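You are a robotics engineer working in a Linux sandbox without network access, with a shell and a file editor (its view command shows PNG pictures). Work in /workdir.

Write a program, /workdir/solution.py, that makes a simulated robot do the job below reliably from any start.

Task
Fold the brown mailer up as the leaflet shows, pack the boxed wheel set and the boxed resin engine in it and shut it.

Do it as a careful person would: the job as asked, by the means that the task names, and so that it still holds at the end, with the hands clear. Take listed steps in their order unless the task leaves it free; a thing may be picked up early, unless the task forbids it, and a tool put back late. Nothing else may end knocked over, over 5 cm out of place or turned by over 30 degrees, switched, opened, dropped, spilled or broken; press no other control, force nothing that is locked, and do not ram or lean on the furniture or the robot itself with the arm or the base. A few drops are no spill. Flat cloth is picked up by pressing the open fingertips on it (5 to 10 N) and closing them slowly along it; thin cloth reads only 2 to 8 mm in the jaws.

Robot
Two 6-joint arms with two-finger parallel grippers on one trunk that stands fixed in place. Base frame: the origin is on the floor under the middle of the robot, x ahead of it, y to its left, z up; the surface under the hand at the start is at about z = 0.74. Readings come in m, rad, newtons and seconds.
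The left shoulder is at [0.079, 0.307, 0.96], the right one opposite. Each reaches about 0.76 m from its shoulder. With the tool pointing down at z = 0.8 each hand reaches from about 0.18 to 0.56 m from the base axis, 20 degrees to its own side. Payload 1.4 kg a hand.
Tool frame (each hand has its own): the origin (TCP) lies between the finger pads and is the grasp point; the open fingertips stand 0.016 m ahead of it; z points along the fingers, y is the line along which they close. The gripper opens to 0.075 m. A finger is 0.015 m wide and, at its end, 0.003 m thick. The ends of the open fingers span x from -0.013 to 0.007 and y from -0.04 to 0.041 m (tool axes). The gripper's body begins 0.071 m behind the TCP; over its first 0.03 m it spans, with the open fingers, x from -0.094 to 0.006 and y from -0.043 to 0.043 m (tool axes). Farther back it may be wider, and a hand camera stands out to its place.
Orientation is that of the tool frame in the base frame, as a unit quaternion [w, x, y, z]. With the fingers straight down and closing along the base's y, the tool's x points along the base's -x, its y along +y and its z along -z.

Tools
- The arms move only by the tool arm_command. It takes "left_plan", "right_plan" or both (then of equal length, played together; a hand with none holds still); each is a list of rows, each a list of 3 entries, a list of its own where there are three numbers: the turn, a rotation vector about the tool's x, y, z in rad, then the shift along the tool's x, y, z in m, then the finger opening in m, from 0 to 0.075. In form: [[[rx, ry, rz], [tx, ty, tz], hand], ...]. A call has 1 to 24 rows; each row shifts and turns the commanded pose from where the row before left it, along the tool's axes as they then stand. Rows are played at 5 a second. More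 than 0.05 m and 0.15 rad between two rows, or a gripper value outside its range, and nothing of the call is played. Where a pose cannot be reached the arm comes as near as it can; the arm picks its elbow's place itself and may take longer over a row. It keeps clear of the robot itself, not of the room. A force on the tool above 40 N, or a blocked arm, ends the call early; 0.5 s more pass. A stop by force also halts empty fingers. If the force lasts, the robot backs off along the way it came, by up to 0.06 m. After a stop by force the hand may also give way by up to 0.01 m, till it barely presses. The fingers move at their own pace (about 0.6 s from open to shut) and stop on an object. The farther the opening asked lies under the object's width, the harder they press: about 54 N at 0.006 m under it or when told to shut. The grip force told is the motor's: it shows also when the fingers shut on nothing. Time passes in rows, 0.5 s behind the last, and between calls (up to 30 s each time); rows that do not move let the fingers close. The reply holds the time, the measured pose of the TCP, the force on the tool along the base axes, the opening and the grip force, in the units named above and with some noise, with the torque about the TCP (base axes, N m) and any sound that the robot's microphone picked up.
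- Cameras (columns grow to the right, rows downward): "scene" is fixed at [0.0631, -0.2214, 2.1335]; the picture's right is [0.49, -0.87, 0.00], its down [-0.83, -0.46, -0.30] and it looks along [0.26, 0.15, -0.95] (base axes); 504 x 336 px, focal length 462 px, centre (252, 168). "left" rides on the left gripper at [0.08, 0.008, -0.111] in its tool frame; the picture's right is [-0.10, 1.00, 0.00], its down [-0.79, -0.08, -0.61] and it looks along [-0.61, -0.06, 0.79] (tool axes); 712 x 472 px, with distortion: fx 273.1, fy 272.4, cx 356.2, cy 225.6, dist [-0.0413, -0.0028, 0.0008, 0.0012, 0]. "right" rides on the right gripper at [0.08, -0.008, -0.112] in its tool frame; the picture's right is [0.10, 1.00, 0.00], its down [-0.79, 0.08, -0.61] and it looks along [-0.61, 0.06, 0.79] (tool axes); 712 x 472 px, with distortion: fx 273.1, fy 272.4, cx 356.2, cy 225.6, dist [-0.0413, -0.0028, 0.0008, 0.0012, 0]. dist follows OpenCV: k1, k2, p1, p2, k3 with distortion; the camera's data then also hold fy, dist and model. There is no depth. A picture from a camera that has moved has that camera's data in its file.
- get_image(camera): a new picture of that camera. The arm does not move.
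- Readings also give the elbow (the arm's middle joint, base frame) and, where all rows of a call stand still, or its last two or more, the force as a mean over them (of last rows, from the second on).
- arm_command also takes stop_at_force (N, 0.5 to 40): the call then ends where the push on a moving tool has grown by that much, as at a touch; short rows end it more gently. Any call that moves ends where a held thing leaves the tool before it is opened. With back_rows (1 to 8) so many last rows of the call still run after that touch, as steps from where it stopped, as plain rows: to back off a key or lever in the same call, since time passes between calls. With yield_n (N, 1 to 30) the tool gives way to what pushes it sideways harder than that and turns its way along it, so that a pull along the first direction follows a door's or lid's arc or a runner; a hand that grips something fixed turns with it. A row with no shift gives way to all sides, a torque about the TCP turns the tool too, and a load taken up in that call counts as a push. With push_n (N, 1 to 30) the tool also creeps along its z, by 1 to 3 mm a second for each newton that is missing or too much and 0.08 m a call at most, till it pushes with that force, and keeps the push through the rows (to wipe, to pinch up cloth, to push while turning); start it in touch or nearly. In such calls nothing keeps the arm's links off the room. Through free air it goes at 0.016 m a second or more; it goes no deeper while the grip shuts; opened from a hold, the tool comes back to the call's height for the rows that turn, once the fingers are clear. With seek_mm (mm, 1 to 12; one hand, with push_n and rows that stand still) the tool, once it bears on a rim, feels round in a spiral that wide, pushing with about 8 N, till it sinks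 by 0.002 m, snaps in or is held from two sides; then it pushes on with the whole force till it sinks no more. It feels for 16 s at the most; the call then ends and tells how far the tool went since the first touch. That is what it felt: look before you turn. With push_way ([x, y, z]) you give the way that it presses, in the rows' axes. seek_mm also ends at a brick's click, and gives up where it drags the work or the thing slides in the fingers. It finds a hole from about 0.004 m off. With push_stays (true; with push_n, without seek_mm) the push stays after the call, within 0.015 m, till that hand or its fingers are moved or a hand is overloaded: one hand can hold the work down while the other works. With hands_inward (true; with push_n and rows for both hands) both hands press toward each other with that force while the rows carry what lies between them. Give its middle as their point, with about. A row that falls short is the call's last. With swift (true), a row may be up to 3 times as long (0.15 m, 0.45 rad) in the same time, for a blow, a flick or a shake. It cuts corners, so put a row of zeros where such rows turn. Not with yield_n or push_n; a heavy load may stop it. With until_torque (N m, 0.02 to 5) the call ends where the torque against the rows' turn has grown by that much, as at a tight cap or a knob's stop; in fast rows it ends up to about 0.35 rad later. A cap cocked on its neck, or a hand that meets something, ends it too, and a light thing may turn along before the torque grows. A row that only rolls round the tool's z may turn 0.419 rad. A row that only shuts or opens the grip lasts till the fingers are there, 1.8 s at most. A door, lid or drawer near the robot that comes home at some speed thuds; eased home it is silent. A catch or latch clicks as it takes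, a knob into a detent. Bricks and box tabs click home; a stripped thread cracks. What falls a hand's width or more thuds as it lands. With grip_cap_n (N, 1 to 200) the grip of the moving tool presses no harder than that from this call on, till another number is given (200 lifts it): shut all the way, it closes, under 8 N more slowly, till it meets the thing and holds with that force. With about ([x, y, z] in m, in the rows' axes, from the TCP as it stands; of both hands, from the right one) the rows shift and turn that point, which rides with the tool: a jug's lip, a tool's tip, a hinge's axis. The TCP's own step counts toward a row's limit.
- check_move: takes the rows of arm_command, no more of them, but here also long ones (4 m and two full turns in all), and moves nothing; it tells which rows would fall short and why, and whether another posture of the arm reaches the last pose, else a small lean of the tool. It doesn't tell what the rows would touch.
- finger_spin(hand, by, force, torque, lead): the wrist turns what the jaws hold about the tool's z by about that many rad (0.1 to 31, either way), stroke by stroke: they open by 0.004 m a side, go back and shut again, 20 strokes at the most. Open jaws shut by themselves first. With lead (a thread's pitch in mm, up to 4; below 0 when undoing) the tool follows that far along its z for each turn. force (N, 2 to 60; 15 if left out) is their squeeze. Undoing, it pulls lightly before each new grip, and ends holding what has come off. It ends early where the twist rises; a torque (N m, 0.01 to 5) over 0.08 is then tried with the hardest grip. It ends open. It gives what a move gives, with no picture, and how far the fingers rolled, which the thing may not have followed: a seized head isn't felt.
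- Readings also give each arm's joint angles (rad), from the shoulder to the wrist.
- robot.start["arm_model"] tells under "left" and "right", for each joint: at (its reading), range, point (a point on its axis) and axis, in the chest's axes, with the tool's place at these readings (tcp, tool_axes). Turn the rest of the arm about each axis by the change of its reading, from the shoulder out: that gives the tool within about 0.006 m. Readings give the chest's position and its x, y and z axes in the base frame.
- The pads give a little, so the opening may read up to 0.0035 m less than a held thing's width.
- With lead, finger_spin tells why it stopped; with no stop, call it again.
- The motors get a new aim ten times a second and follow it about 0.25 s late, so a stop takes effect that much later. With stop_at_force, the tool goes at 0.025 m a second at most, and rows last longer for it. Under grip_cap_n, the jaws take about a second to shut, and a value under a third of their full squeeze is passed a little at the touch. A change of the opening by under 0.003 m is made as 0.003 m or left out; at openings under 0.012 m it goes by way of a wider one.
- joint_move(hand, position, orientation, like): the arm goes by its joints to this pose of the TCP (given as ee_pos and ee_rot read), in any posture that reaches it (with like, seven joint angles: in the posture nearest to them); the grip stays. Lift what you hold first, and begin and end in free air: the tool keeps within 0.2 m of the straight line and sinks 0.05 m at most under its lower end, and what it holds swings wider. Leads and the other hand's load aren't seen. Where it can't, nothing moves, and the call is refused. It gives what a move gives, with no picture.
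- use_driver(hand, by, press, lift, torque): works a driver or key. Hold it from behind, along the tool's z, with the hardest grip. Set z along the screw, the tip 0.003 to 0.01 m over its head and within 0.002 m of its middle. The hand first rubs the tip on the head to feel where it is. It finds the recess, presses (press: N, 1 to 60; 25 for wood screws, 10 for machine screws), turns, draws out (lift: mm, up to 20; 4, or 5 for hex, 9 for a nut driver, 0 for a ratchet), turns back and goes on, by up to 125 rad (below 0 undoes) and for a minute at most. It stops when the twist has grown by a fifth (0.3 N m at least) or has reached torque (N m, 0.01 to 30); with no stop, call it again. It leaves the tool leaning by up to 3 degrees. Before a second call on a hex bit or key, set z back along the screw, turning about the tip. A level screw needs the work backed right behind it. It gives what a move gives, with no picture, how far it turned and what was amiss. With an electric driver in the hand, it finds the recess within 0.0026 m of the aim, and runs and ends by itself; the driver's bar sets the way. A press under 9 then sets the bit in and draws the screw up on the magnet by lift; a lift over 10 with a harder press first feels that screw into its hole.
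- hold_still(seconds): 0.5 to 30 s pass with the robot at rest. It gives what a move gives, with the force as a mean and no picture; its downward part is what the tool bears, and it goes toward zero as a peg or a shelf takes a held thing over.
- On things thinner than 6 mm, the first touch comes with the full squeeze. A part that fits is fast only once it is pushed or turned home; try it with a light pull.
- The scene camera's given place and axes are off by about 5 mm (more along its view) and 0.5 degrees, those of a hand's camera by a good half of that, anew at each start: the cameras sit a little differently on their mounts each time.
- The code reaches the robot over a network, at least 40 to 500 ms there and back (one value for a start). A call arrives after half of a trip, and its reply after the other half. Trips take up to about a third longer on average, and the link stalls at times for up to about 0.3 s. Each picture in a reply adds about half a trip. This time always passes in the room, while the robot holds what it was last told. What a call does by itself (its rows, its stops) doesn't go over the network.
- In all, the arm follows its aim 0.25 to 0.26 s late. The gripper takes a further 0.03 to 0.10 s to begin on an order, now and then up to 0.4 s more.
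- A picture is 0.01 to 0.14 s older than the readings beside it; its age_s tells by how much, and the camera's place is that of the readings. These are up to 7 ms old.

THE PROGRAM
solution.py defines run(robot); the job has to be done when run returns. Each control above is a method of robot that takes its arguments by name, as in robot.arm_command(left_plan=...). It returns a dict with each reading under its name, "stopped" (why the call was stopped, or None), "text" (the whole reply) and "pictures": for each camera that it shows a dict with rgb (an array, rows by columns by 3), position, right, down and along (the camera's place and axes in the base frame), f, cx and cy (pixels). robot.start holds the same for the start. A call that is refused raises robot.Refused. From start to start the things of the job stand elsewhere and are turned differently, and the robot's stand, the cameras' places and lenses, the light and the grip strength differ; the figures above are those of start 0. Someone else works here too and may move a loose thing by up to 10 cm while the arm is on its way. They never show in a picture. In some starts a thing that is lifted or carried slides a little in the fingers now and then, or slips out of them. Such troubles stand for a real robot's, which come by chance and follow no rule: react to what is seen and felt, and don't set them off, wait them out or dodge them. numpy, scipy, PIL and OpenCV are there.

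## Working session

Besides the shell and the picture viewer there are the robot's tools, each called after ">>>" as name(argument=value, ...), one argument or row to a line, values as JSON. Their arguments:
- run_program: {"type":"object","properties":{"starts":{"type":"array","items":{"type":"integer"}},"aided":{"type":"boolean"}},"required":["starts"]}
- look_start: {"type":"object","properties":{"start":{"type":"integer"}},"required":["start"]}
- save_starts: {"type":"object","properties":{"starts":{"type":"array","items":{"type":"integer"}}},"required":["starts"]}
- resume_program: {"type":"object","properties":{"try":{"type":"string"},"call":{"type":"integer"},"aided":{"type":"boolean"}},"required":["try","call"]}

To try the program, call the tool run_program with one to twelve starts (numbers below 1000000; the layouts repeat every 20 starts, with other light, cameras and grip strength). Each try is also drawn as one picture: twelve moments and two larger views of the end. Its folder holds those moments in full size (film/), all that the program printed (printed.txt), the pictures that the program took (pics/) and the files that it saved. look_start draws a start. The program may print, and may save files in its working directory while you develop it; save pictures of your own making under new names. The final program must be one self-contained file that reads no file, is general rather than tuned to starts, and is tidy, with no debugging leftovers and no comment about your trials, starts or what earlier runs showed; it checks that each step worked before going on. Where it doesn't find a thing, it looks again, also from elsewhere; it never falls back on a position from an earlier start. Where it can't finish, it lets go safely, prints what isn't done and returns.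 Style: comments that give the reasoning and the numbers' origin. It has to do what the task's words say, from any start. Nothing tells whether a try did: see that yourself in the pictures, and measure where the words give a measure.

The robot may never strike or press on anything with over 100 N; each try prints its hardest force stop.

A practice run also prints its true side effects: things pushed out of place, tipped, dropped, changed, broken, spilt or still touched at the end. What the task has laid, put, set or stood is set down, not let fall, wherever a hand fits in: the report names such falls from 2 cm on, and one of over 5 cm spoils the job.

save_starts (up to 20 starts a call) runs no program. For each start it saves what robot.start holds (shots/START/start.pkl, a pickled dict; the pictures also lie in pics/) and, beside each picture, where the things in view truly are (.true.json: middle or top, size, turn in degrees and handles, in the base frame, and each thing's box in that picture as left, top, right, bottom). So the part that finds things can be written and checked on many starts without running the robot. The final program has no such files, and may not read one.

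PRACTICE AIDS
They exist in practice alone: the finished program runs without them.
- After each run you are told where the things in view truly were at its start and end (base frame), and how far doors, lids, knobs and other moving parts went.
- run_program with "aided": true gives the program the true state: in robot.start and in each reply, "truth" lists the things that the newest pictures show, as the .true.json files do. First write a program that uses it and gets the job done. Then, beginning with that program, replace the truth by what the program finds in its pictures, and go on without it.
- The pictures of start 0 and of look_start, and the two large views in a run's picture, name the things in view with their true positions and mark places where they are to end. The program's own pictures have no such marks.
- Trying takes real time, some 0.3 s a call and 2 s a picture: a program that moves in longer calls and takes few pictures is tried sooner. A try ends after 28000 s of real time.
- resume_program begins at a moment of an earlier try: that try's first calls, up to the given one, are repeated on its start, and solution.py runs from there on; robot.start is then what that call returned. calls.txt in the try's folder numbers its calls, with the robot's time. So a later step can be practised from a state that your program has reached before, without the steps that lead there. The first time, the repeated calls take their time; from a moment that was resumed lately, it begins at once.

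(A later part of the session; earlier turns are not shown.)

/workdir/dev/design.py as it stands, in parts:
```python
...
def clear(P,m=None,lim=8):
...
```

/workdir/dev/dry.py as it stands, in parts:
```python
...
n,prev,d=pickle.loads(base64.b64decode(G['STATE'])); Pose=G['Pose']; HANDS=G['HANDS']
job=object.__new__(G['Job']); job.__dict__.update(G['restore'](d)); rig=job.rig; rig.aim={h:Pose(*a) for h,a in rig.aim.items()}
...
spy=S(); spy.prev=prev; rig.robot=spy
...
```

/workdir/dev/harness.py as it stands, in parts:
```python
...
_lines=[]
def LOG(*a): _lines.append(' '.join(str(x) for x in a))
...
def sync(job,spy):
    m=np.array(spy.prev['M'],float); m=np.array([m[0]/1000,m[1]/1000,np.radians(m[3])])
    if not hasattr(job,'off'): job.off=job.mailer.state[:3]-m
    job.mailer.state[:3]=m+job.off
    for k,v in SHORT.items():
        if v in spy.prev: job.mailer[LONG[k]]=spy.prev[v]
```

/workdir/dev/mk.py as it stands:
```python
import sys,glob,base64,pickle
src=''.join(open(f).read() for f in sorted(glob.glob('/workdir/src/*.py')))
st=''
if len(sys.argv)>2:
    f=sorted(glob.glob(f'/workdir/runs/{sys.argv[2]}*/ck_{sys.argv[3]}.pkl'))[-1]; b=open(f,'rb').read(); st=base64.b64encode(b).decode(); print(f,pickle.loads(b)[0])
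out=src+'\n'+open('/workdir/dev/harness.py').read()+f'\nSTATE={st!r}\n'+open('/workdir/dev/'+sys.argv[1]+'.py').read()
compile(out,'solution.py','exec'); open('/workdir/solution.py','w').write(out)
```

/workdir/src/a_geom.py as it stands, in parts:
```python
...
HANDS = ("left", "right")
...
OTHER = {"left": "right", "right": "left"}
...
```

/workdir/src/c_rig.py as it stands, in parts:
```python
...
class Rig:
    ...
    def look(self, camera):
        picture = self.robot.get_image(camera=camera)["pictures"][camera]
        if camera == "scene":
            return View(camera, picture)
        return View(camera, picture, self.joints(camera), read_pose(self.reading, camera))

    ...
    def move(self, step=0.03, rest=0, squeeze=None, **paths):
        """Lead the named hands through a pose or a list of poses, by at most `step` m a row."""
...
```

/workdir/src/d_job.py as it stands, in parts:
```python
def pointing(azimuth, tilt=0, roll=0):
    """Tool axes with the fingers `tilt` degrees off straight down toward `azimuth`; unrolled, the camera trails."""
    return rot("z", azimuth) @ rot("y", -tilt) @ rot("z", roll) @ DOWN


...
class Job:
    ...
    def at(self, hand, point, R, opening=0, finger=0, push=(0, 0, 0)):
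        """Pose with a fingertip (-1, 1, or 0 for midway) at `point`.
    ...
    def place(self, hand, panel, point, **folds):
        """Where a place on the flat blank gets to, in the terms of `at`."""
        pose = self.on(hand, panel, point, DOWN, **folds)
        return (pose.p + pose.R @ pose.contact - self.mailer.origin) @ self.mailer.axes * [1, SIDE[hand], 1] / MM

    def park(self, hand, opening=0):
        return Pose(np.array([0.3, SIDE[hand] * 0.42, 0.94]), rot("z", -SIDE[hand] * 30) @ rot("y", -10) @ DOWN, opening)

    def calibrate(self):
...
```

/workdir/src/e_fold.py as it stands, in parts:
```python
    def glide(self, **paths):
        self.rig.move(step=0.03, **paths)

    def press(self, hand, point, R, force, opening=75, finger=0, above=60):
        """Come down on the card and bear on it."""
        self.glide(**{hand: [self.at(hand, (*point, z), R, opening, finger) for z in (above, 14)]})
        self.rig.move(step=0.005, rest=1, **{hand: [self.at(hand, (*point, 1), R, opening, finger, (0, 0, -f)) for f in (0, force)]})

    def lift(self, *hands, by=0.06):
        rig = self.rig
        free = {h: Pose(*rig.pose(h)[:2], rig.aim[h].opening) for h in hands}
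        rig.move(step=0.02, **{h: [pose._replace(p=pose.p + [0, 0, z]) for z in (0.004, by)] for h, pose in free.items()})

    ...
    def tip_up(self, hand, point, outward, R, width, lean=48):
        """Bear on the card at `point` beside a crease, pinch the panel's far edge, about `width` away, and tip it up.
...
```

```bash
cd /workdir && cat src/b_vision.py dev/design.py dev/dry.py dev/show.py dev/log.sh dev/load.py; ls runs | tail -8
```

```text
# --------------------------------------------------------------------------- pictures

class View:
    """A picture with its camera; `q` and `tool` are the readings of the arm that carries it."""

    def __init__(self, name, picture, q=None, tool=None):
        self.name, self.q, self.tool = name, q, tool
        self.rgb = np.asarray(picture["rgb"])
        self.focal = np.array([picture["f"], picture.get("fy", picture["f"])])
        self.centre = np.array([picture["cx"], picture["cy"]]) - 0.5
        self.dist = np.asarray(picture.get("dist", np.zeros(5)), float)
        axes = np.array([picture["right"], picture["down"], picture["along"]]).T
        self.told = np.array(picture["position"], float), turn(rotvec(axes))
        self.eye, self.axes = self.told
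        colour = self.rgb.astype(np.float32)
        self.log = np.log((colour[..., 0] + colour[..., 1]) / 2 + 8)
        # Card and wood are warm in colour. The robot's grey parts and the leaflet are not.
        soft = cv2.GaussianBlur(colour, (0, 0), 1.0)
        foreign = ((soft[..., 0] < 60) | (soft[..., 0] - soft[..., 2] < 26)).astype(np.uint8)
        foreign = cv2.morphologyEx(foreign, cv2.MORPH_OPEN, np.ones((5, 5), np.uint8))
        self.usable = 1 - cv2.dilate(foreign, np.ones((7, 7), np.uint8))

    def correct(self, twist):
        """Put the camera at its told pose, shifted and turned by twist."""
        self.eye, self.axes = self.told[0] + twist[:3], turn(twist[3:]) @ self.told[1]

    def project(self, points):
        """Pixels of points; those out of the lens's field go far off the picture."""
        c = (points - self.eye) @ self.axes
        xy = c[..., :2] / np.maximum(c[..., 2:], 1e-3)
        x, y, r2 = xy[..., 0], xy[..., 1], dot(xy, xy)
        k1, k2, p1, p2, k3 = self.dist
        gain = 1 + r2 * (k1 + r2 * (k2 + r2 * k3))
        bent = np.stack([x * gain + 2 * p1 * x * y + p2 * (r2 + 2 * x * x),
                         y * gain + p1 * (r2 + 2 * y * y) + 2 * p2 * x * y], -1)
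        return np.where(((r2 < 4) & (c[..., 2] > 0.01))[..., None], bent * self.focal + self.centre, -1000.0)

    @staticmethod
    def sample(image, pixels, how=cv2.INTER_LINEAR):
        grid = pixels.astype(np.float32).reshape(pixels.shape[0], -1, 2)
        return cv2.remap(image, grid, None, how).reshape(pixels.shape[:-1] + image.shape[2:])

    def evidence(self, mailer, reach):
        """How much the picture looks like an edge at up to `reach` pixels across each visible mark."""
        k, at, normal, face = mailer.marks(self.eye)
        sight = unit(self.eye - at)
        crease = MARK_CREASE[k]
        cut_shows = (dot(sight, normal) > 0.12) & ~crease
        at = at + face * (np.sign(dot(sight, face)) * ~cut_shows * CARD / 2 * MM)[:, None]
        pixel = self.project(at)
        along = unit(self.project(at + np.cross(face, normal) * MM) - pixel)
        across = along[:, ::-1] * [-1, 1]
        across *= np.sign(dot(self.project(at + normal * MM) - pixel, across))[:, None]
        offsets = np.arange(-reach - 6, reach + 6.1, 0.5)
        line = pixel[:, None] + offsets[:, None] * across[:, None]
        profile = np.mean([self.sample(self.log, line + i * along[:, None]) for i in (-1.5, -0.5, 0.5, 1.5)], 0)
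        usable = self.sample(self.usable, line, cv2.INTER_NEAREST)
        usable = cv2.erode(usable, np.ones((1, 9), np.uint8))
        # Flat on the table, a far edge is a step to the brighter wood, a near edge a thin dark
        # line (the cut face) and a crease a wide, faint one.
        step = gaussian_filter1d(profile, 1.6, order=1) * 6
        thin = gaussian_filter1d(profile, 2.2, order=2) * 14
        wide = gaussian_filter1d(profile, 4.0, order=2) * 60
        strength = np.where(crease[:, None], wide, np.where(cut_shows[:, None], thin, step))
        strength = np.tanh(np.maximum(strength, 0) / 0.15) * usable
        return k, at, pixel, across, offsets[12:-12], strength[:, 12:-12], usable[:, len(offsets) // 2] > 0

    def slopes(self, mailer, k, at, pixel, across):
        """Pixels that each mark moves across its edge with the camera's twist and the mailer's state."""
        g = np.stack([dot(self.project(at + e * 1e-4) - pixel, across) for e in np.eye(3)], 1) / 1e-4
        g[np.abs(g).max(1) > 1e5] = 0
        return np.hstack([-g, -np.cross(at - self.eye, g), dot(mailer.motion(k, at), g[:, None])])


def fit(view, mailer, mean, cov, start=None, widths=(8, 5, 3, 2, 1.4, 1.2)):
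    """Fit [camera twist, change of the mailer's state], with a Gaussian prior, to the picture's edges.

    Returns the values, the picture's information on them and, for each mark, how well it found
    an edge (nan where it is hidden)."""
    z = (mean if start is None else start).copy()
    for width in widths:
        view.correct(z[:6])
        shape = mailer.moved(z[6:])
        k, at, pixel, across, offsets, strength, usable = view.evidence(shape, int(2.5 * width) + 1)
        J = view.slopes(shape, k, at, pixel, across)
        before, after = np.roll(strength, 1, 1), np.roll(strength, -1, 1)
        peaks = ((strength >= before) & (strength > after)) * strength ** 2
        places = offsets + np.clip((before - after) / 4 / np.minimum(before + after - 2 * strength, -1e-9), -0.25, 0.25)
        z0 = z
        for _ in range(5):
            pull = peaks * np.exp(-0.5 * ((places - (J @ (z - z0))[:, None]) / width) ** 2)
            total = pull.sum(1)
            found = total / (total + 0.1)
            # Neighbouring marks err alike, so about ten of them count as one measurement.
            weighted = J.T * found / (10 * width ** 2)
            info = weighted @ J
            target = weighted @ ((pull * places).sum(1) / (total + 1e-9) + J @ (z0 - mean))
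            z = mean + cov @ np.linalg.solve(info @ cov + np.eye(len(z)), target)
    view.correct(z[:6])
    support = np.full(len(MARK_PANEL), np.nan)
    support[k[usable]] = found[usable]
    return z, info, support


def search_blank(view):
    """The likeliest (x, y, yaw) of the flat blank, by matching edge directions on the table's plane."""
    cell = 0.003
    xs, ys = np.arange(-0.1, 0.9, cell), np.arange(-0.65, 0.65, cell)
    plane = np.stack(np.broadcast_arrays(xs[:, None], ys, TABLE + CARD * MM), -1)
    pixels = view.project(plane)
    flat = cv2.GaussianBlur(view.sample(cv2.GaussianBlur(view.log, (0, 0), 0.7), pixels), (0, 0), 0.8)
    usable = cv2.erode(view.sample(view.usable, pixels, cv2.INTER_NEAREST), np.ones((7, 7), np.uint8))
    gx, gy = np.gradient(flat)
    slope = gx + 1j * gy
    # Doubling the angle makes both signs of an edge alike; the wide mean takes out the wood's grain.
    field = slope ** 2 / (np.abs(slope) ** 2 + 0.015 ** 2) * usable
    field = np.dstack([field.real, field.imag]).astype(np.float32)
    field = (cv2.GaussianBlur(field, (0, 0), 1.2) - cv2.GaussianBlur(field, (0, 0), 6)) * usable[..., None]
    spectrum = np.fft.fft2(field[..., 0] + 1j * field[..., 1], (360, 450))
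    best = (-np.inf,)
    for yaw in np.radians(np.arange(-60, 61, 2.5)):
        R = turn([0, 0, yaw])
        cells = np.round(MARK_AT @ R.T / cell).astype(int)
        pattern = np.zeros(spectrum.shape, complex)
        pattern[cells[:, 0], cells[:, 1]] = (MARK_NORMAL @ R.T @ [1, 1j, 0]) ** 2
        match = np.fft.ifft2(spectrum * np.conj(np.fft.fft2(pattern))).real[:len(xs), :len(ys)]
        i, j = np.unravel_index(match.argmax(), match.shape)
        best = max(best, (match[i, j], xs[i], ys[j], yaw))
    return best


def find_fingertip(view, expected):
    """The pixel of a dark fingertip before a bright ground near `expected`, or None."""
    u, v = np.round(expected).astype(int) - 24
    zoom = 4
    patch = cv2.resize(view.rgb[v:v + 48, u:u + 48, 0].astype(np.float32), None, fx=zoom, fy=zoom)
    dark, ground = np.percentile(patch, 3), np.median(patch[:20 * zoom])
    _, labels, stats, _ = cv2.connectedComponentsWithStats((patch < (dark + ground) / 2).astype(np.uint8))
    if ground < 2 * dark or len(stats) < 2:
        return None
    rows, columns = np.nonzero(labels == 1 + stats[1:, cv2.CC_STAT_AREA].argmax())
    top = rows < rows.min() + 3 * zoom
    # The top three rows of a clean tip are four to seven pixels wide.
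    if rows.min() == 0 or not 9 < top.sum() / zoom ** 2 < 24 or (rows < rows.min() + 10 * zoom).sum() > 130 * zoom ** 2:
        return None
    return np.array([u, v - 1.7]) + (np.array([columns[top].mean(), rows[top].mean()]) + 0.5) / zoom - 0.5


class Calibration:
    """A Kalman filter over the arms' errors, the cameras' mounts and the flat blank's place."""

    ARM = {"left": slice(0, 15), "right": slice(15, 30)}
    MOUNT = {"left": slice(30, 36), "right": slice(36, 42), "scene": slice(42, 48)}
    PLACE = slice(48, 51)
    PLAY = np.radians([0.2, 0.15, 0.15, 0.25, 0.25, 0.35])   # backlash, anew in each picture
    FINGERTIPS = np.array([[0.005, -0.0398, 0.0165], [0.005, 0.0398, 0.0165]])

    def __init__(self, arms):
        self.arms = arms
        mount = np.r_[[0.003] * 3, [0.005] * 3]
        self.x = np.zeros(51)
        self.cov = np.diag(np.r_[Arm.SPREAD, Arm.SPREAD, mount, mount, 2.5 * mount, 0.03, 0.03, 0.08] ** 2)

    def basis(self, view):
        """The camera's twist for each entry of the state, and the covariance of the rest of it."""
        A, play = np.zeros((6, 51)), np.zeros((6, 6))
        if view.name == "scene":
            A[:, self.MOUNT["scene"]] = np.eye(6)
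        else:
            arm = self.arms[view.name]
            A[:, self.ARM[view.name]] = arm.error_basis(view.q, view.told[0])
            A[:, self.MOUNT[view.name]] = np.kron(np.eye(2), view.tool[1])
            play = arm.jacobian(view.q, view.told[0]) * self.PLAY
        return A, play @ play.T

    def error(self, hand, q):
        """Shift and turn from the read pose of a hand to its true one."""
        p, R, _, _ = self.arms[hand].forward(q)
        lever = R @ CAMERA       # the model was fitted at the camera
        twist = self.arms[hand].error_basis(q, p + lever) @ self.x[self.ARM[hand]]
        return twist[:3] + lever - turn(twist[3:]) @ lever, turn(twist[3:])

    def learn_mount(self, view):
        """Where the open fingertips show in the picture tells how the camera sits on the hand."""
        p, R = view.tool
        tips = p + self.FINGERTIPS @ R.T

        def pixels(mount):
            view.correct(np.kron(np.eye(2), R) @ mount)
            return view.project(tips).ravel()

        expected = pixels(np.zeros(6))
        seen = [find_fingertip(view, e) for e in expected.reshape(2, 2)]
        if any(s is None for s in seen):
            return False
        H = np.zeros((4, 51))
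        H[:, self.MOUNT[view.name]] = np.array([pixels(e * 1e-3) - expected for e in np.eye(6)]).T / 1e-3
        surprise = np.ravel(seen) - expected - H @ self.x
        S = H @ self.cov @ H.T + 0.4 ** 2 * np.eye(4)
        if surprise @ np.linalg.solve(S, surprise) > 25:
            return False
        gain = self.cov @ H.T @ np.linalg.inv(S)
        self.x, self.cov = self.x + gain @ surprise, self.cov - gain @ S @ gain.T
        return True

    def match(self, view, blank):
        """Fit the flat blank from several first guesses. Returns the marks' support and the new x, cov."""
        camera, play = self.basis(view)
        A = np.zeros((6 + len(blank.state), 51))
        A[:6], A[6:9, self.PLACE] = camera, np.eye(3)
        mean, cov = A @ self.x, A @ self.cov @ A.T
        cov[:6, :6] += play
        results = [fit(view, blank, mean, cov, start) for start in first_guesses(view, blank, mean, cov)]
        z, info, support = max(results, key=lambda result: np.nansum(result[2]))
        A, cov, info = A[:9], cov[:9, :9], info[:9, :9]
        gain = self.cov @ A.T @ np.linalg.inv(cov)
        shrink = cov - np.linalg.inv(np.linalg.inv(cov) + info)
        return support, self.x + gain @ (z - mean)[:9], self.cov - gain @ shrink @ gain.T


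def first_guesses(view, mailer, mean, cov, count=3):
    """The prior's mean, and those of many draws from the prior that put the most marks on edges."""
    view.correct(mean[:6])
    shape = mailer.moved(mean[6:])
    reach = 60
    k, at, pixel, across, _, strength, _ = view.evidence(shape, reach)
    J = view.slopes(shape, k, at, pixel, across)
    values, vectors = np.linalg.eigh(cov)
    root = vectors * np.sqrt(np.maximum(values, 0))
    random = np.random.default_rng(0)
    draws = random.standard_normal((3000, len(mean)))
    for blur, jitter in ((4, 0.3), (3, 0.15), (2, 0.08), (1.5, 0)):
        soft = gaussian_filter1d(strength, 2 * blur) - gaussian_filter1d(strength, 8 * blur)
        soft[:, [0, -1]] = 0
        cells = np.clip(2 * (draws @ (J @ root).T + reach) + 0.5, 0, 4 * reach).astype(int)
        draws = draws[np.argsort(-soft[np.arange(len(k)), cells].sum(1))[:40]]
        if jitter:
            draws = np.repeat(draws, 50, 0) + jitter * random.standard_normal((2000, len(mean)))
    return [mean] + [mean + root @ d for d in draws[:count * 8:8]]


exec(open('/workdir/dev/load.py').read())
from scipy.spatial import ConvexHull
np.set_printoptions(precision=1)
job=load_job('011','cal'); rig=job.rig; arms=rig.arms; rig.calibration.x[:]=0; at=job.at
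KEY={v:LONG[k] for k,v in SHORT.items()}
def box(x=0.36,y=0,yaw=0,**ang):
    m=Mailer(x,y,np.radians(yaw))
    for k,v in ang.items():
        for kk in ([k] if k in KEY else ['l'+k,'r'+k]): m[KEY[kk]]=v
    job.mailer=m; return m
def _cyl(x,r,z0,z1): return [(x+r*np.cos(a),r*np.sin(a),z) for a in np.arange(8)*np.pi/4 for z in(z0,z1)]
def _blk(x0,x1,y0,y1,z): return [(x,y,z) for x in(x0,x1) for y in(y0,y1)]
PIECES=[]
for s in(-1,1):
    PIECES+=[('f%+d'%s,s,_blk(-4,7,0,3*s,16)+_blk(-45,7,0,16*s,-30)),('u%+d'%s,s,_blk(-45,7,0,16*s,-30)+_blk(-88,7,0,23*s,-58)+_blk(-88,7,0,23*s,-71))]
PIECES+=[('palm',0,_blk(-94,6,-43,43,-71)+_blk(-94,6,-43,43,-98)),('cyl',0,_cyl(-44,32,-98,-215)),('cam',0,_blk(70,105,-22,22,-102)+_blk(70,105,-22,22,-138)),('rod',0,_blk(-15,80,-12,12,-118)+_blk(-15,80,-12,12,-130))]
HULLS=[ConvexHull(np.array(p[2],float)) for p in PIECES]
def _edgepts(h):
    E={tuple(sorted((a,b))) for s in h.simplices for a in s for b in s if a!=b}
    return np.vstack([np.linspace(h.points[a],h.points[b],7) for a,b in E])
HP=[np.unique(_edgepts(h).round(2),axis=0) for h in HULLS]
def _grid(i):
    o=np.array(PANELS[NAMES[i]][3]); pts=[np.linspace(a,b,int(np.linalg.norm(a-b)/2)+2) for a,b in zip(o,np.roll(o,-1,0))]
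    return np.c_[np.vstack(pts),np.zeros(sum(map(len,pts)))]
GRID=[_grid(i) for i in range(len(NAMES))]
SH={v:k for k,v in KEY.items()}; SH['bottom']='bot'
def clear(P,m=None,lim=8):
    m=m or job.mailer; Rs,ts=m.frames(); out={}
    for (name,s,_),h,hp in zip(PIECES,HULLS,HP):
        o=P.p*1000+P.R@[0,s*P.opening*500,0]; W=hp@P.R.T+o
        out['table']=min(out.get('table',(99,)),(W[:,2].min()-740,name,16-hp[W[:,2].argmin(),2]))
        for i,n in enumerate(NAMES):
            L=(GRID[i]@Rs[i].T+ts[i]*1000-o)@P.R; d=(L@h.equations[:,:3].T+h.equations[:,3]).max(1)-1.4; k=d.argmin(); best=(d[k],name,16-L[k,2])
            A=(W-ts[i]*1000)@Rs[i]; e=np.maximum((A@BOUNDS[i][:,:3].T+BOUNDS[i][:,3]*1000).max(1),np.abs(A[:,2])-1.4); k=e.argmin()
            out[SH[n]]=min(out.get(SH[n],(99,)),best,(e[k],name,16-hp[k,2]))
    return {k:v for k,v in out.items() if v[0]<lim}
Q0={h:np.array([0,0.2,1.6,1.3,1.57,0]) for h in HANDS}
def reach(h,P,q=None):
    best=None
    for q0 in([q] if q is not None else [])+[Q0[h]]:
        q1,miss=arms[h].inverse(P.p,P.R,q0); q1,miss=arms[h].inverse(P.p,P.R,q1)
        if best is None or miss<best[1]-1e-4: best=(q1,miss)
        if miss<1e-3: break
    q1,miss=best; lim=arms[h].limits; mg=np.degrees(np.minimum(q1-lim[:,0],lim[:,1]-q1))
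    return q1,(mg.min() if miss<1e-3 else -miss*1000),mg.argmin()
def cloud(h,P,q):
    pts=[(hp[::3]+[0,s*P.opening*500,0])@P.R.T+P.p*1000 for (_,s,_),hp in zip(PIECES,HP)]
    p,R,PP,A=arms[h].forward(q); w=p+R@[-0.044,0,-0.167]; j4=PP[3]+A[3]*((w-PP[3])@A[3]); el=PP[2]+A[2]*((w-PP[2])@A[2])
    S=np.array([w+A[4]*0.06,j4]+[j4+(el-j4)*s for s in(.25,.5)])*1000; pts=np.vstack(pts)
    return np.vstack([pts,S]),np.r_[np.zeros(len(pts)),42,45,35,35]
def report(tag='',lim=8,**poses):
    s=str(tag); C={}
    for h,P in poses.items():
        q,mg,j=reach(h,P); C[h]=c,r=cloud(h,P,q)
        bd=(np.hypot(np.maximum(c[:,0]-150,0),np.maximum(c[:,2]-880,0))-r).min()
        s+=' |%s j%d:%.0f'%(h[0].upper(),j+1,mg)+(' body%.0f'%bd if bd<25 else '')+' '+' '.join('%s:%.0f(%s@%.0f)'%(k,*v) for k,v in clear(P,lim=lim).items())
    if len(C)==2:
        (a,ra),(b,rb)=C.values(); s+=' |gap %.0f'%(np.linalg.norm(a[:,None]-b,axis=2)-ra[:,None]-rb).min()
    print(s)
def render(poses,m=None,az=-60,el=30,size=400,scale=1.0):
    m=m or job.mailer; Rs,ts=m.frames(); Rv=rot('z',az)@rot('y',el); pts=[];col=[]
    light=unit(np.array([-.3,.4,1]))
    for i,n in enumerate(NAMES):
        o=np.array(PANELS[n][3]); g=np.stack(np.meshgrid(np.arange(o[:,0].min(),o[:,0].max(),.6/scale),np.arange(o[:,1].min(),o[:,1].max(),.6/scale),[0]),-1).reshape(-1,3)
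        e=(g@BOUNDS[i][:,:3].T+BOUNDS[i][:,3]*1000).max(1); g=g[e<0]; e=e[e<0]
        pts.append(g@Rs[i].T+ts[i]*1000); col.append(np.outer(np.where(e>-1,.3,.65+.35*abs(Rs[i][:,2]@light)),[235,180,120]))
    for P in poses:
        for (name,s,_),h in zip(PIECES,HULLS):
            for tri,eq in zip(h.simplices,h.equations):
                T=(h.points[tri]+[0,s*P.opening*500,0])@P.R.T+P.p*1000; n=int(max(np.linalg.norm(T-np.roll(T,1,0),axis=1))*1.5*scale)+2
                u,v=np.meshgrid(np.linspace(0,1,n),np.linspace(0,1,n)); k=u+v<=1
                pts.append(T[0]+np.outer(u[k],T[1]-T[0])+np.outer(v[k],T[2]-T[0])); col.append(np.tile(np.array([90,110,200] if name=='cam' else [130,130,135])*(.8+.4*(P.R@eq[:3])@light),(k.sum(),1)))
    c=(np.vstack(pts)-m.origin*1000-[0,0,70])@Rv; col=np.vstack(col); k=np.argsort(-c[:,0]); c=c[k]; col=col[k]
    u=(size/2-c[:,1]*scale).astype(int); v=(size/2-c[:,2]*scale).astype(int); k=(u>=0)&(u<size)&(v>=0)&(v<size)
    im=np.full((size,size,3),245,np.uint8); im[v[k],u[k]]=np.clip(col[k],0,255); return im
def toward(dx,dy,roll_az):
    """tool pointing (dx,dy,-1); camera side toward azimuth roll_az"""
    z=unit(np.array([np.tan(np.radians(dx)),np.tan(np.radians(dy)),-1.])); return turn(unit(np.cross([0,0,-1],z))*np.arccos(-z[2]))@rot('z',roll_az+180)@DOWN
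# kinematic dry run of solution.py: reach, body and arm-arm margins
import sys
D={}; exec(open('/workdir/dev/design.py').read(),D)
G={}; exec(open('/workdir/solution.py').read(),G); np=G['np']; import pickle,base64,os,traceback
n,prev,d=pickle.loads(base64.b64decode(G['STATE'])); Pose=G['Pose']; HANDS=G['HANDS']
job=object.__new__(G['Job']); job.__dict__.update(G['restore'](d)); rig=job.rig; rig.aim={h:Pose(*a) for h,a in rig.aim.items()}
class S:
    verbose=False; log=[]
    def __getattr__(s,k): return lambda **kw:{}
spy=S(); spy.prev=prev; rig.robot=spy
for a in sys.argv[1:]:
    k,v=a.split('='); 
    if k=='x': job.mailer.state[0]=float(v)
    else: prev[k]=float(v)
G['sync'](job,spy)
for a in sys.argv[1:]:
    if a[:2]=='x=': job.mailer.state[0]=float(a[2:])
G['ckpt']=lambda *a:None; G['sync']=lambda *a,**k:None; rig.look=lambda c:None
Q={h:rig.joints(h) for h in HANDS}; cur={h:Pose(*rig.command[h],rig.aim[h].opening) for h in HANDS}; T=[0]; LAST=[0]
def where(): return ' < '.join([SRC[f.lineno-1].strip()[:50] for f in traceback.extract_stack() if f.name not in('<module>','where','play','move','glide','plan','go')][::-1][:2])
SRC=open('/workdir/solution.py').read().split('\n')
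def play(poses,squeeze=None,*a,**k):
    bd=gap=99
    for i in range(max(map(len,poses.values()))):
        T[0]+=0.2
        for h in poses: cur[h]=poses[h][i]; Q[h]=rig.arms[h].inverse(cur[h].p,cur[h].R,Q[h])[0]
        if i%2 and i<len(poses[h])-1: continue
        C={h:D['cloud'](h,cur[h],Q[h]) for h in HANDS}
        for h in poses: c,r=C[h]; bd=min(bd,(np.hypot(np.maximum(c[:,0]-150,0),np.maximum(c[:,2]-880,0))-r).min())
        (a,ra),(b,rb)=C.values(); gap=min(gap,(np.linalg.norm(a[:,None]-b,axis=2)-ra[:,None]-rb).min())
    T[0]+=0.8
    for h in poses:
        r=rig.reading; rig.command[h]=cur[h][:2]; r[h+'_ee_pos']=cur[h].p; r[h+'_ee_rot']=np.roll(G['Rotation'].from_matrix(cur[h].R).as_quat(),1); r[h+'_joint angles']=np.insert(Q[h],2,0); r[h+'_grip_width']=cur[h].opening+(0.008 if squeeze==9 else 0); r[h+'_grasp_force']=10
    hits=[h[0]+':%s:%.0f(%s@%.0f)'%(k,*v) for h in HANDS for k,v in D['clear'](rig.aim[h]._replace(opening=max(rig.aim[h].opening,0.003)),job.mailer,lim=5).items() if v[2]>42]
    if hits and hits!=LAST[0]: print('near',*hits,where()[-50:])
    LAST[0]=hits
    if bd<20 or gap<15: print('body %.0f gap %.0f'%(bd,gap),where())
rig.play=play
plan0=rig.plan
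def plan(paths,step):
    r=plan0(paths,step)
    if r is None:
        print('UNREACHABLE',[['j%d:%.0f'%(x[2]+1,x[1]) for x in [D['reach'](h,P) for P in paths[h]]] for h in paths],where())
        for h in paths: Q[h]=D['reach'](h,paths[h][-1])[0]
        return {h:[Pose(*rig.arms[h].forward(Q[h])[:2],paths[h][-1].opening)] for h in paths}
    return r
rig.plan=plan
G['experiment'](job,spy); print('dry ok, %.0f s'%T[0])
import sys,glob,os
from PIL import Image,ImageDraw
a=sys.argv[1:]
d=sorted(glob.glob('/workdir/runs/*'),key=os.path.getmtime)[-1]
if a and a[0].startswith('r='): d=sorted(glob.glob(f'/workdir/runs/{a.pop(0)[2:]}*'))[-1]
cols=3; w=500
if a and a[0].startswith('c='): cols=int(a.pop(0)[2:]); w=min(1000,1500//cols)
fs=[f for f in sorted(glob.glob(d+'/pics/*.png')) if not os.path.basename(f).startswith('000')]
if a and a[0] in('scene','left','right'): k=a.pop(0); fs=[f for f in fs if k in os.path.basename(f)]
if a: fs=eval('fs['+a[0]+']') if ':' in a[0] else [fs[int(i)] for i in a[0].split(',')]
if not fs: sys.exit('no pictures')
h=w*2//3; W=Image.new('RGB',(w*cols,h*((len(fs)+cols-1)//cols)))
for i,f in enumerate(fs):
    im=Image.open(f); im=im if 'scene' in f else im.rotate(180); im=im.resize((w,h),Image.LANCZOS); ImageDraw.Draw(im).text((3,3),os.path.basename(f),fill=(255,0,0)); W.paste(im,((i%cols)*w,(i//cols)*h))
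W.save('/workdir/v/a.png'); print(d,len(fs))
cd /workdir; date +%T; d=$(ls -dt runs/* | head -1); cat $d/log.txt
import glob,pickle,sys
exec(''.join(open(f).read() for f in sorted(glob.glob('/workdir/src/*.py'))))
STATE=''
exec(open('/workdir/dev/harness.py').read()); exec(open('/workdir/dev/dbg.py').read())
def load_job(run,name):
    n,prev,d=pickle.load(open(sorted(glob.glob(f'/workdir/runs/{run}*/ck_{name}.pkl'))[-1],'rb'))
    job=object.__new__(Job); job.__dict__.update(restore(d)); job.rig.aim={h:Pose(*a) for h,a in job.rig.aim.items()}; return job
def load_log(run): return pickle.load(open(sorted(glob.glob(f'/workdir/runs/{run}*/log.pkl'))[-1],'rb'))
037_start16
038_start16
039_start16
040_start16
041_start16
042_start16
043_start16
044_start16
```

```bash
cd /workdir && cat runs/042*/log.txt; ls runs/042* runs/042*/film; cat runs/044*/log.txt
```

```text
191  R -32,54,12|28,54,12 F-0.4,0.3,1.6 g60/0  
192  R -33,56,1|26,56,0 F-0.1,-0.4,-15.4 g60/0 M=(344,-57,0,2,0) 
193  L -4,244,14 F-0.1,1.2,0.8  
194  L -5,197,14 F0.2,-0.7,0.0 li=30 lt=3 lo=3 
195  L -4,185,33 F-0.2,-0.3,0.8 li=36 lt=5 lo=10 
196  L -5,160,70 F-0.1,-0.3,1.4 li=40 lt=7 lo=33 F=77 B=76 lfe=66 
197  L -0,116,101 F0.1,-0.4,0.4 li=48 lt=9 lo=55 F=70 B=69 lfe=74 lbe=73 
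198  L -1,73,100 F0.3,-0.4,-0.3 li=50 lt=10 lo=77 lfe=84 lbe=84 F=69 B=67 
199  L -2,51,106|1,80,68 F1.2,-0.8,-4.4 g48/0 li=98 lt=12 lfe=87 lo=65 lbe=78 F=68 B=66 
200  L 1,41,93|3,75,67 F2.2,-0.7,-8.9 g43/0 lt=11 lfe=98 lo=71 lbe=88 
201  L 2,42,77|3,72,66 F2.6,-0.8,-12.0 g32/0 lfe=102 lo=72 lbe=91 
202  L 3,42,70|3,65,64 F3.1,-0.3,-13.4 g24/0 lt=10 lo=78 lfe=115 lbe=104 F=69 
203  L 3,46,63|4,57,62 F3.2,1.6,-13.6 g11/0 lt=9 lo=84 lfe=128 lbe=118 F=72 B=68 
204  L 4,56,61 F1.5,1.9,-8.0 lo=85 lbe=119 B=69 
205  L 3,33,71|3,62,67 F1.3,0.3,-3.0 g29/0 li=99 lo=77 lfe=96 lbe=83 F=68 B=67 
206  L -2,42,133|-2,71,129 F0.5,-0.3,-0.7 g29/0 li=57 lfe=72 lbe=68 lt=2 
207 pic left  
208  R -36,57,121|24,57,121 F0.0,0.2,-0.4 g60/0 lo=44 
209  L -34,480,184 F0.1,0.1,-0.3 R -67,360,183 F0.2,-0.0,0.1  
CKPT left 209
210  L -31,49,14|29,49,14 F0.2,-0.2,0.0 g60/0  
211  L -30,53,-0|30,53,0 F-0.2,-0.3,-14.8 g60/0  
212  R -7,247,15 F0.8,-1.2,-1.0  
213  R -6,200,14 F0.7,-2.0,-1.1 ri=26 rt=3 ro=2 
214  R -6,187,33 F0.5,-2.4,-0.9 ri=35 rt=6 ro=8 
215  R -6,161,69 F-0.1,-1.8,0.1 ri=40 rt=8 ro=32 
216  R -8,120,96 F1.0,-3.9,-1.9 ri=41 ro=59 rfe=75 B=66 rbe=74 
217  R -7,76,96 F1.1,-4.1,-2.8 ri=42 rt=9 ro=84 rfe=87 rbe=87 
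218  R -8,52,106|-6,80,67 F2.4,-3.9,-8.6 g48/0 ri=93 rt=15 ro=79 rfe=93 rbe=84 
219  R -6,43,91|-5,75,66 F3.8,-3.3,-12.7 g41/0 ri=94 rt=14 ro=84 rfe=103 rbe=86 
220  R -5,39,76|-4,69,64 F4.9,-1.2,-14.6 g32/0 rt=13 ro=88 rfe=112 rbe=89 F=70 
221  R -4,42,69|-4,65,62 F6.3,-0.3,-18.4 g24/0 ro=91 rfe=121 rbe=93 F=72 
222  R -3,49,60|-3,59,59 F6.8,2.2,-19.1 g10/0 ri=93 rt=12 ro=97 rfe=136 rbe=106 F=76 
223  R -2,57,58 F4.5,2.8,-13.2 ro=98 lo=43 rfe=138 rbe=108 F=77 
224  R -2,34,68|-1,64,63 F1.2,0.5,-4.0 g30/0 ri=97 ro=88 rfe=89 rbe=89 F=72 B=65 
225  R -12,44,129|-11,74,125 F0.1,0.3,-0.3 g30/0 ri=55 rfe=77 rt=5 rbe=69 ro=52 
226 pic right  
227  L -29,53,120|31,53,121 F-0.1,-0.2,-0.2 g60/0  
228  L -33,481,185 F0.2,0.1,-1.2 R -67,364,183 F0.1,-0.4,0.7  
CKPT right 228
229 pic scene  
CKPT end 229
runs/042_start16:
calls.txt
ck_end.pkl
ck_left.pkl
ck_right.pkl
film
film.png
log.pkl
log.txt
pics
printed.txt
solution.py

runs/042_start16/film:
00_355s.png
01_376s.png
02_397s.png
03_397s.png
04_419s.png
05_441s.png
06_441s.png
07_464s.png
08_491s.png
09_491s.png
10_517s.png
11_517s.png
210  R -36,88,62|30,89,62 F-0.7,0.4,0.5 g66/0  
211  R -28,105,16|-10,105,14 F-0.1,0.4,-0.5 g18/0 M=(339,-49,0,-1,0) rfe=51 rt=-1 rbe=51 F=78 B=74 
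212 pic right  
CKPT held 212
213  L -7,179,86|-7,208,45 F0.9,-0.5,0.0 g50/0 lo=39 
214  L 0,109,100|1,138,59 F-0.0,-0.3,0.1 g50/0 M=(338,-62,0,-1,0) li=62 rfe=52 lo=48 lbe=71 lfe=74 F=76 
215  L 0,69,97|1,96,56 F0.2,-2.9,-1.8 g50/0 M=(336,-91,0,-1,0) li=70 lt=4 rbe=52 lo=49 lbe=70 lfe=72 F=71 B=68 
216  L -2,54,81|-1,88,52 F-0.1,-1.3,-1.5 g45/0 M=(335,-99,0,-1,0) li=86 lt=6 lbe=68 F=70 B=67 
217  L -1,57,67|-1,90,47 F0.2,-1.1,-2.4 g39/0 M=(336,-103,0,-1,0) li=101 lt=8 lo=42 
218  L 0,60,57|1,90,45 F0.2,-1.3,-4.0 g32/0 M=(337,-110,1,-1,0) li=107 lt=9 lo=36 lbe=65 B=68 
219  L -9,72,37|-9,97,31 F0.0,-0.6,-1.2 g25/0 M=(345,-138,1,5,0) li=66 lt=1 lo=22 lbe=61 B=70 
220  L -6,77,36|-5,94,33 F0.1,-0.5,-1.0 g17/0 M=(345,-138,0,5,0) li=60 lo=26 
221  L -4,82,32|-4,92,31 F0.2,-0.3,-1.1 g10/0 li=64 lt=2 
222 pic left  
223  L -4,88,32 F0.1,-0.0,-0.1 li=60 
224 pic left  
225  L -4,72,33|-4,103,32 F0.1,-0.5,-0.6 g30/0 M=(346,-139,0,5,0) lt=3 li=67 lo=30 
226  L -9,73,102|-9,103,101 F0.2,-0.4,-0.6 g30/0 M=(345,-139,0,6,0) li=60 lt=2 
227  R -19,115,75|-1,114,74 F-0.3,0.1,0.1 g18/0  
228  L -54,468,185 F0.2,0.1,-1.0 R -42,373,182 F0.2,-0.2,0.8  
229 pic scene  
CKPT end 229
```

```bash
cd /workdir && ls runs/042_start16/pics runs/043_start16/pics runs/044_start16/pics; cat runs/043*/log.txt; cat runs/041*/log.txt | tail -32; python3 dev/show.py r=042 c=3
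```

```text
runs/042_start16/pics:
243_scene.json
243_scene.png
261_left.json
261_left.png
281_right.json
281_right.png
284_scene.json
284_scene.png

runs/043_start16/pics:
278_left.json
278_left.png
280_left.json
280_left.png
300_right.json
300_right.png
302_right.json
302_right.png
308_scene.json
308_scene.png

runs/044_start16/pics:
269_right.json
269_right.png
280_left.json
280_left.png
282_left.json
282_left.png
287_scene.json
287_scene.png
210  R -33,53,14|26,53,14 F-0.2,0.4,0.3 g60/0  
211  R -34,55,1|26,55,1 F-0.2,-0.2,-15.3 g60/0  
212  L -7,179,86|-7,208,45 F0.6,-0.2,-0.0 g50/0  
213  L -0,109,98|0,138,57 F-0.3,0.9,0.7 g50/0 li=63 lo=56 lfe=73 lbe=73 
214  L -4,71,88|-3,99,46 F-0.0,-0.6,-0.0 g50/0 li=59 lo=85 lfe=87 lbe=87 
215  L -3,60,78|-3,94,50 F0.6,-2.3,-1.4 g44/0 lt=4 li=73 lo=90 lfe=90 lbe=90 
216  L -3,58,69|-2,91,49 F1.0,-3.3,-4.0 g39/1 lt=7 li=83 lo=93 lfe=98 lbe=97 
217  L -1,59,57|-0,89,44 F1.5,-3.4,-5.5 g32/1 lt=9 li=103 lo=96 lfe=105 lbe=104 
218  L -1,71,54|-1,92,48 F2.7,-6.4,-12.4 g22/37 lt=6 li=123 lo=90 lfe=90 lbe=90 F=67 B=66 {'stopped': 'stopped in row 2 (left hand): the held thing left the tool; the commanded pose is now the measured one'}
219  L 7,61,55|7,80,50 F0.3,-0.5,-5.2 g20/28 M=(350,-71,0,1,0) lt=9 li=121 rt=-1 
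220  L 6,62,54|7,80,52 F1.7,-0.7,-13.7 g18/53 lt=13 li=119 
221 pic left  
222  L 7,62,55|7,80,52 F1.2,0.0,-8.8 g18/52 lt=15 li=118 
223 pic left  
224  L 7,52,58|7,82,54 F0.3,0.5,-0.7 g30/0 M=(351,-72,0,1,0) lt=7 li=111 lo=88 lfe=88 lbe=88 B=67 
225  L 1,56,124|1,85,120 F-0.2,0.6,0.5 g30/0 M=(349,-78,0,3,0) li=69 lt=3 lfe=72 lbe=70 lo=52 
226  R -16,44,153|43,44,160 F1.4,-1.7,-14.9 g60/0  
227  L -34,478,181 F-0.3,0.3,1.9 R -54,356,178 F-5.9,5.0,4.3  
CKPT left 227
228  L -30,49,13|30,49,13 F0.2,0.4,0.8 g60/0  
229  L -30,51,-0|30,51,0 F-0.3,0.1,-14.2 g60/0  
230  R 24,227,29 F-9.7,11.7,1.4  
231  R 24,177,34 F-13.5,14.8,1.9  
232  R 4,175,51 F-11.0,13.0,1.3  
233  R 5,147,90|7,173,47 F-13.1,14.0,0.3 g50/0  
234  R -0,103,110|1,129,67 F-12.2,13.1,-2.7 g50/0  
235  R -3,61,102|-3,86,59 F-12.4,15.8,-4.4 g50/0  
236  R -12,63,79|-14,97,50 F-3.2,1.7,-6.8 g44/0  
237  R -21,65,61|-22,99,42 F-1.4,-1.5,-10.7 g39/0  
238  R -9,61,58|-9,91,46 F0.0,-2.2,-12.8 g32/0  
239  R 0,61,54|1,85,46 F0.4,-1.2,-12.7 g26/0  
240  R 3,68,50|4,84,46 F1.2,-0.8,-14.6 g17/0  
241  R 9,72,46|9,82,45 F1.7,0.4,-15.4 g10/0  
242 pic right  
243  R 19,73,56 F1.9,0.3,-12.8  
244 pic right  
245  R 43,42,92|43,72,86 F4.1,-0.8,-15.3 g30/0  
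246  R 26,50,158|27,80,152 F3.5,-0.1,-13.7 g30/0  
247  L -29,48,120|31,48,120 F0.0,0.8,0.6 g60/0  
248  L -30,501,181 F-0.3,0.0,1.9 R -64,334,179 F-6.0,4.7,3.9  
CKPT right 248
249 pic scene  
CKPT end 249
162  R -40,187,16|35,187,16 F0.4,-1.0,-2.4 g75/0  
163  R -40,189,0|35,189,0 F-0.2,-0.7,-15.3 g75/0 M=(348,-57,2,1,0) ri=7 rt=-5 ro=-2 
164  L 82,114,83|87,137,71 F0.5,0.2,0.9 g27/0 ri=6 
165  L 74,99,50|79,122,38 F0.1,-0.1,0.3 g27/0  
166  L 75,108,43 F0.7,0.4,0.4 g2/57 M=(348,-57,2,1,1) lbe=61 B=21 
167  L 52,130,30 F-1.3,4.4,-3.2 g2/57 M=(346,-57,1,1,0) ri=4 lbe=-1 lo=1 ro=0 lw=-17 B~98 
168  L 30,131,21 F-0.5,1.5,-6.0 g2/56 M=(343,-56,1,2,0) ri=5 lbe=-10 rt=-4 ro=-1 lw=-25 rbe=-4 B~137 
169  L 30,131,21 F-0.5,1.5,-6.0 g2/58  
170  L 21,111,33 F-3.1,3.1,1.1 g2/56 ri=4 lbe=58 ro=0 lw=-12 rbe=-1 B=84 
171  L 20,74,35 F0.8,-0.1,-4.9 g2/57 M=(344,-56,0,2,0) lbe=115 B=85 
172  L 20,74,35 F0.8,-0.1,-4.9 g2/57  
173  L 21,108,34 F-1.2,0.8,0.1 g2/57 lbe=66 
174  L 15,97,33|25,119,32 F-0.3,0.2,0.6 g24/0 M=(344,-56,1,2,0) lbe=65 B=77 
175  L 15,98,88|25,119,87 F-1.6,1.1,2.4 g24/0 L=-1 
176  R -42,189,61|33,189,61 F-0.1,0.0,-0.7 g75/0 M=(343,-57,0,2,0) ri=14 rt=-2 
177  L -46,480,181 F0.0,-0.3,1.7 R -64,363,186 F0.3,0.1,-1.6  
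CKPT back 177
178  L -44,150,13|16,150,13 F-0.1,0.2,0.9 g60/0  
179  L -43,153,-1|16,153,-1 F-0.4,-0.5,-14.4 g60/0 M=(343,-57,1,2,0) lo=0 
180  R 20,153,66|68,170,55 F1.3,-2.2,-2.2 g52/0  
181  R 25,119,44|72,137,33 F0.8,-1.9,-1.9 g52/0  
182  R 50,128,37 F-0.0,-0.7,-0.5 g2/57 rbe=20 B=76 
183  R 22,74,37 F1.4,0.6,-6.2 g2/57 M=(344,-57,0,2,0) rbe=115 B=86 
184  R 22,74,37 F1.4,0.6,-6.2 g2/57  
185  R 20,108,37 F5.4,-2.7,-8.2 g2/57 rbe=66 
186  R 11,100,34|20,121,33 F2.7,-1.4,-3.5 g24/0 M=(344,-57,1,2,0) rbe=65 rfe=64 B=77 
187  R 12,100,91|21,122,91 F4.2,-2.0,-4.4 g24/0  
188  L -41,150,59|18,150,59 F0.2,0.5,1.0 g60/0  
189  L -33,478,183 F0.1,0.2,-0.0 R -64,362,186 F0.3,0.1,-1.6  
190 pic scene  
CKPT end 190
/workdir/runs/042_start16 4
```

View /workdir/v/a.png

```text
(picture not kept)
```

```bash
cd /workdir && python3 - <<'E'
import json,glob
for s in (16,13):
    f=glob.glob(f'shots/{s}/pics/*scene*.true.json')[0]
    T=json.load(open(f)); T=T if isinstance(T,list) else T.get('things',T)
    for t in T:
        if 'front wall' in t['name'] or 'left inner' in t['name'] or 'left wall top' in t['name']: print(t)
E
cat > dev/x1.py <<'E'
def experiment(job,spy):
    rig=job.rig; at=job.at
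    if job.mailer is None: job.calibrate()
    _lines.clear()
    rig.look('scene'); sync(job,spy)
    h='right' if job.mailer.state[1]<0.03 else 'left'; o=OTHER[h]
    w=71
    for i in range(7):
        n=len(spy.log)
        w=job.tip_up(h,(-45 if i else -49,55),(-1,0),pointing(-90,28),w)
        LOG('stroke',round(w),max([e['true'].get('F',0) for e in spy.log[n:]]+[0]),spy.prev.get('F'),spy.prev['M']); sync(job,spy)
        if w<25: break
    job.glide(**{h:job.park(h)}); rig.look('scene'); sync(job,spy); LOG(spy.prev.get('F'))
    spy.verbose=True
    job.press(o,(10,185),pointing(-90,35),15)
    R=pointing(-70,25)
    P=[at(h,job.place(h,'front',(-105,40,-4),front=F),R) for F in(45,70,95,120,145,170)]
    job.glide(**{h:[P[0]._replace(p=P[0].p+[0,0,0.08]),P[0]]})
    rig.move(step=0.008,**{h:P[1:4]})
    rig.move(step=0.008,**{h:P[4]})
    rig.move(step=0.008,**{h:P[5]})
    rig.move(step=0.008,rest=15,**{h:P[5]._replace(push=np.array([0,0,-6.]))})
    rig.look(o)
    rig.move(step=0.01,**{h:P[4::-1]})
    job.lift(h,o); job.glide(**{k:job.park(k) for k in HANDS}); rig.look('scene')
E
python3 dev/mk.py x1 011 cal && python3 dev/dry.py x=0.33 | head; python3 dev/mk.py x1
```

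```text
{'name': 'brown mailer left inner wall', 'centre': [0.389, 0.149, 0.741], 'handles': [[0.389, 0.172, 0.741]], 'moves': 'turns', 'axis': [1.0, 0.0, 0.0], 'pivot': [0.389, 0.118, 0.741], 'now': 0.0, 'shut_open': [90.0, 0.0], 'box': [204, 135, 248, 180]}
{'name': 'brown mailer left wall top', 'centre': [0.389, 0.115, 0.741], 'moves': 'turns', 'axis': [1.0, 0.0, 0.0], 'pivot': [0.389, 0.111, 0.741], 'now': 0.0, 'shut_open': [90.0, 0.0], 'box': [221, 149, 250, 181]}
{'name': 'brown mailer left inner wall', 'centre': [0.326, 0.233, 0.741], 'handles': [[0.324, 0.256, 0.741]], 'moves': 'turns', 'axis': [1.0, 0.05, 0.0], 'pivot': [0.327, 0.202, 0.741], 'now': 0.0, 'shut_open': [90.0, 0.0], 'box': [268, 230, 313, 243]}
{'name': 'brown mailer left wall top', 'centre': [0.328, 0.199, 0.741], 'moves': 'turns', 'axis': [1.0, 0.05, 0.0], 'pivot': [0.328, 0.195, 0.741], 'now': 0.0, 'shut_open': [90.0, 0.0], 'box': [272, 229, 313, 233]}
/workdir/runs/011_start16/ck_cal.pkl 30
body 12 gap 99 self.glide(**{hand: [pose(-2, 75, 0, z) for z in ( < w=job.tip_up(h,(-45 if i else -49,55),(-1,0),point
body -14 gap 99 rig.move(step=0.004, rest=1, **{hand: [pose(-2, 75 < w=job.tip_up(h,(-45 if i else -49,55),(-1,0),point
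body -13 gap 99 rig.move(step=0.005, rest=3, squeeze=9, **{hand: p < w=job.tip_up(h,(-45 if i else -49,55),(-1,0),point
body -9 gap 99 rig.move(step=0.001, **{hand: pose(1, felt, 15, un < w=job.tip_up(h,(-45 if i else -49,55),(-1,0),point
body 13 gap 99 rig.move(step=0.008, rest=15 if felt < 25 else 3,  < w=job.tip_up(h,(-45 if i else -49,55),(-1,0),point
body 3 gap 99 rig.move(step=0.01, squeeze=200, **{hand: [pose(le < w=job.tip_up(h,(-45 if i else -49,55),(-1,0),point
body 5 gap 99 rig.move(step=0.02, **{h: [pose._replace(p=pose.p  < self.lift(hand, by=0.07)
body 15 gap 99 self.glide(**{hand: [pose(-2, 75, 0, z) for z in ( < w=job.tip_up(h,(-45 if i else -49,55),(-1,0),point
body -11 gap 99 rig.move(step=0.004, rest=1, **{hand: [pose(-2, 75 < w=job.tip_up(h,(-45 if i else -49,55),(-1,0),point
body -11 gap 99 rig.move(step=0.005, rest=3, squeeze=9, **{hand: p < w=job.tip_up(h,(-45 if i else -49,55),(-1,0),point
```

```bash
cd /workdir && sed -i "s/h='right' if job.mailer.state\[1\]<0.03/h='right' if job.mailer.state[2]>-0.1/" dev/x1.py && python3 dev/mk.py x1 011 cal && python3 dev/dry.py | head; python3 dev/mk.py x1
```

```text
/workdir/runs/011_start16/ck_cal.pkl 30
dry ok, 150 s
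```

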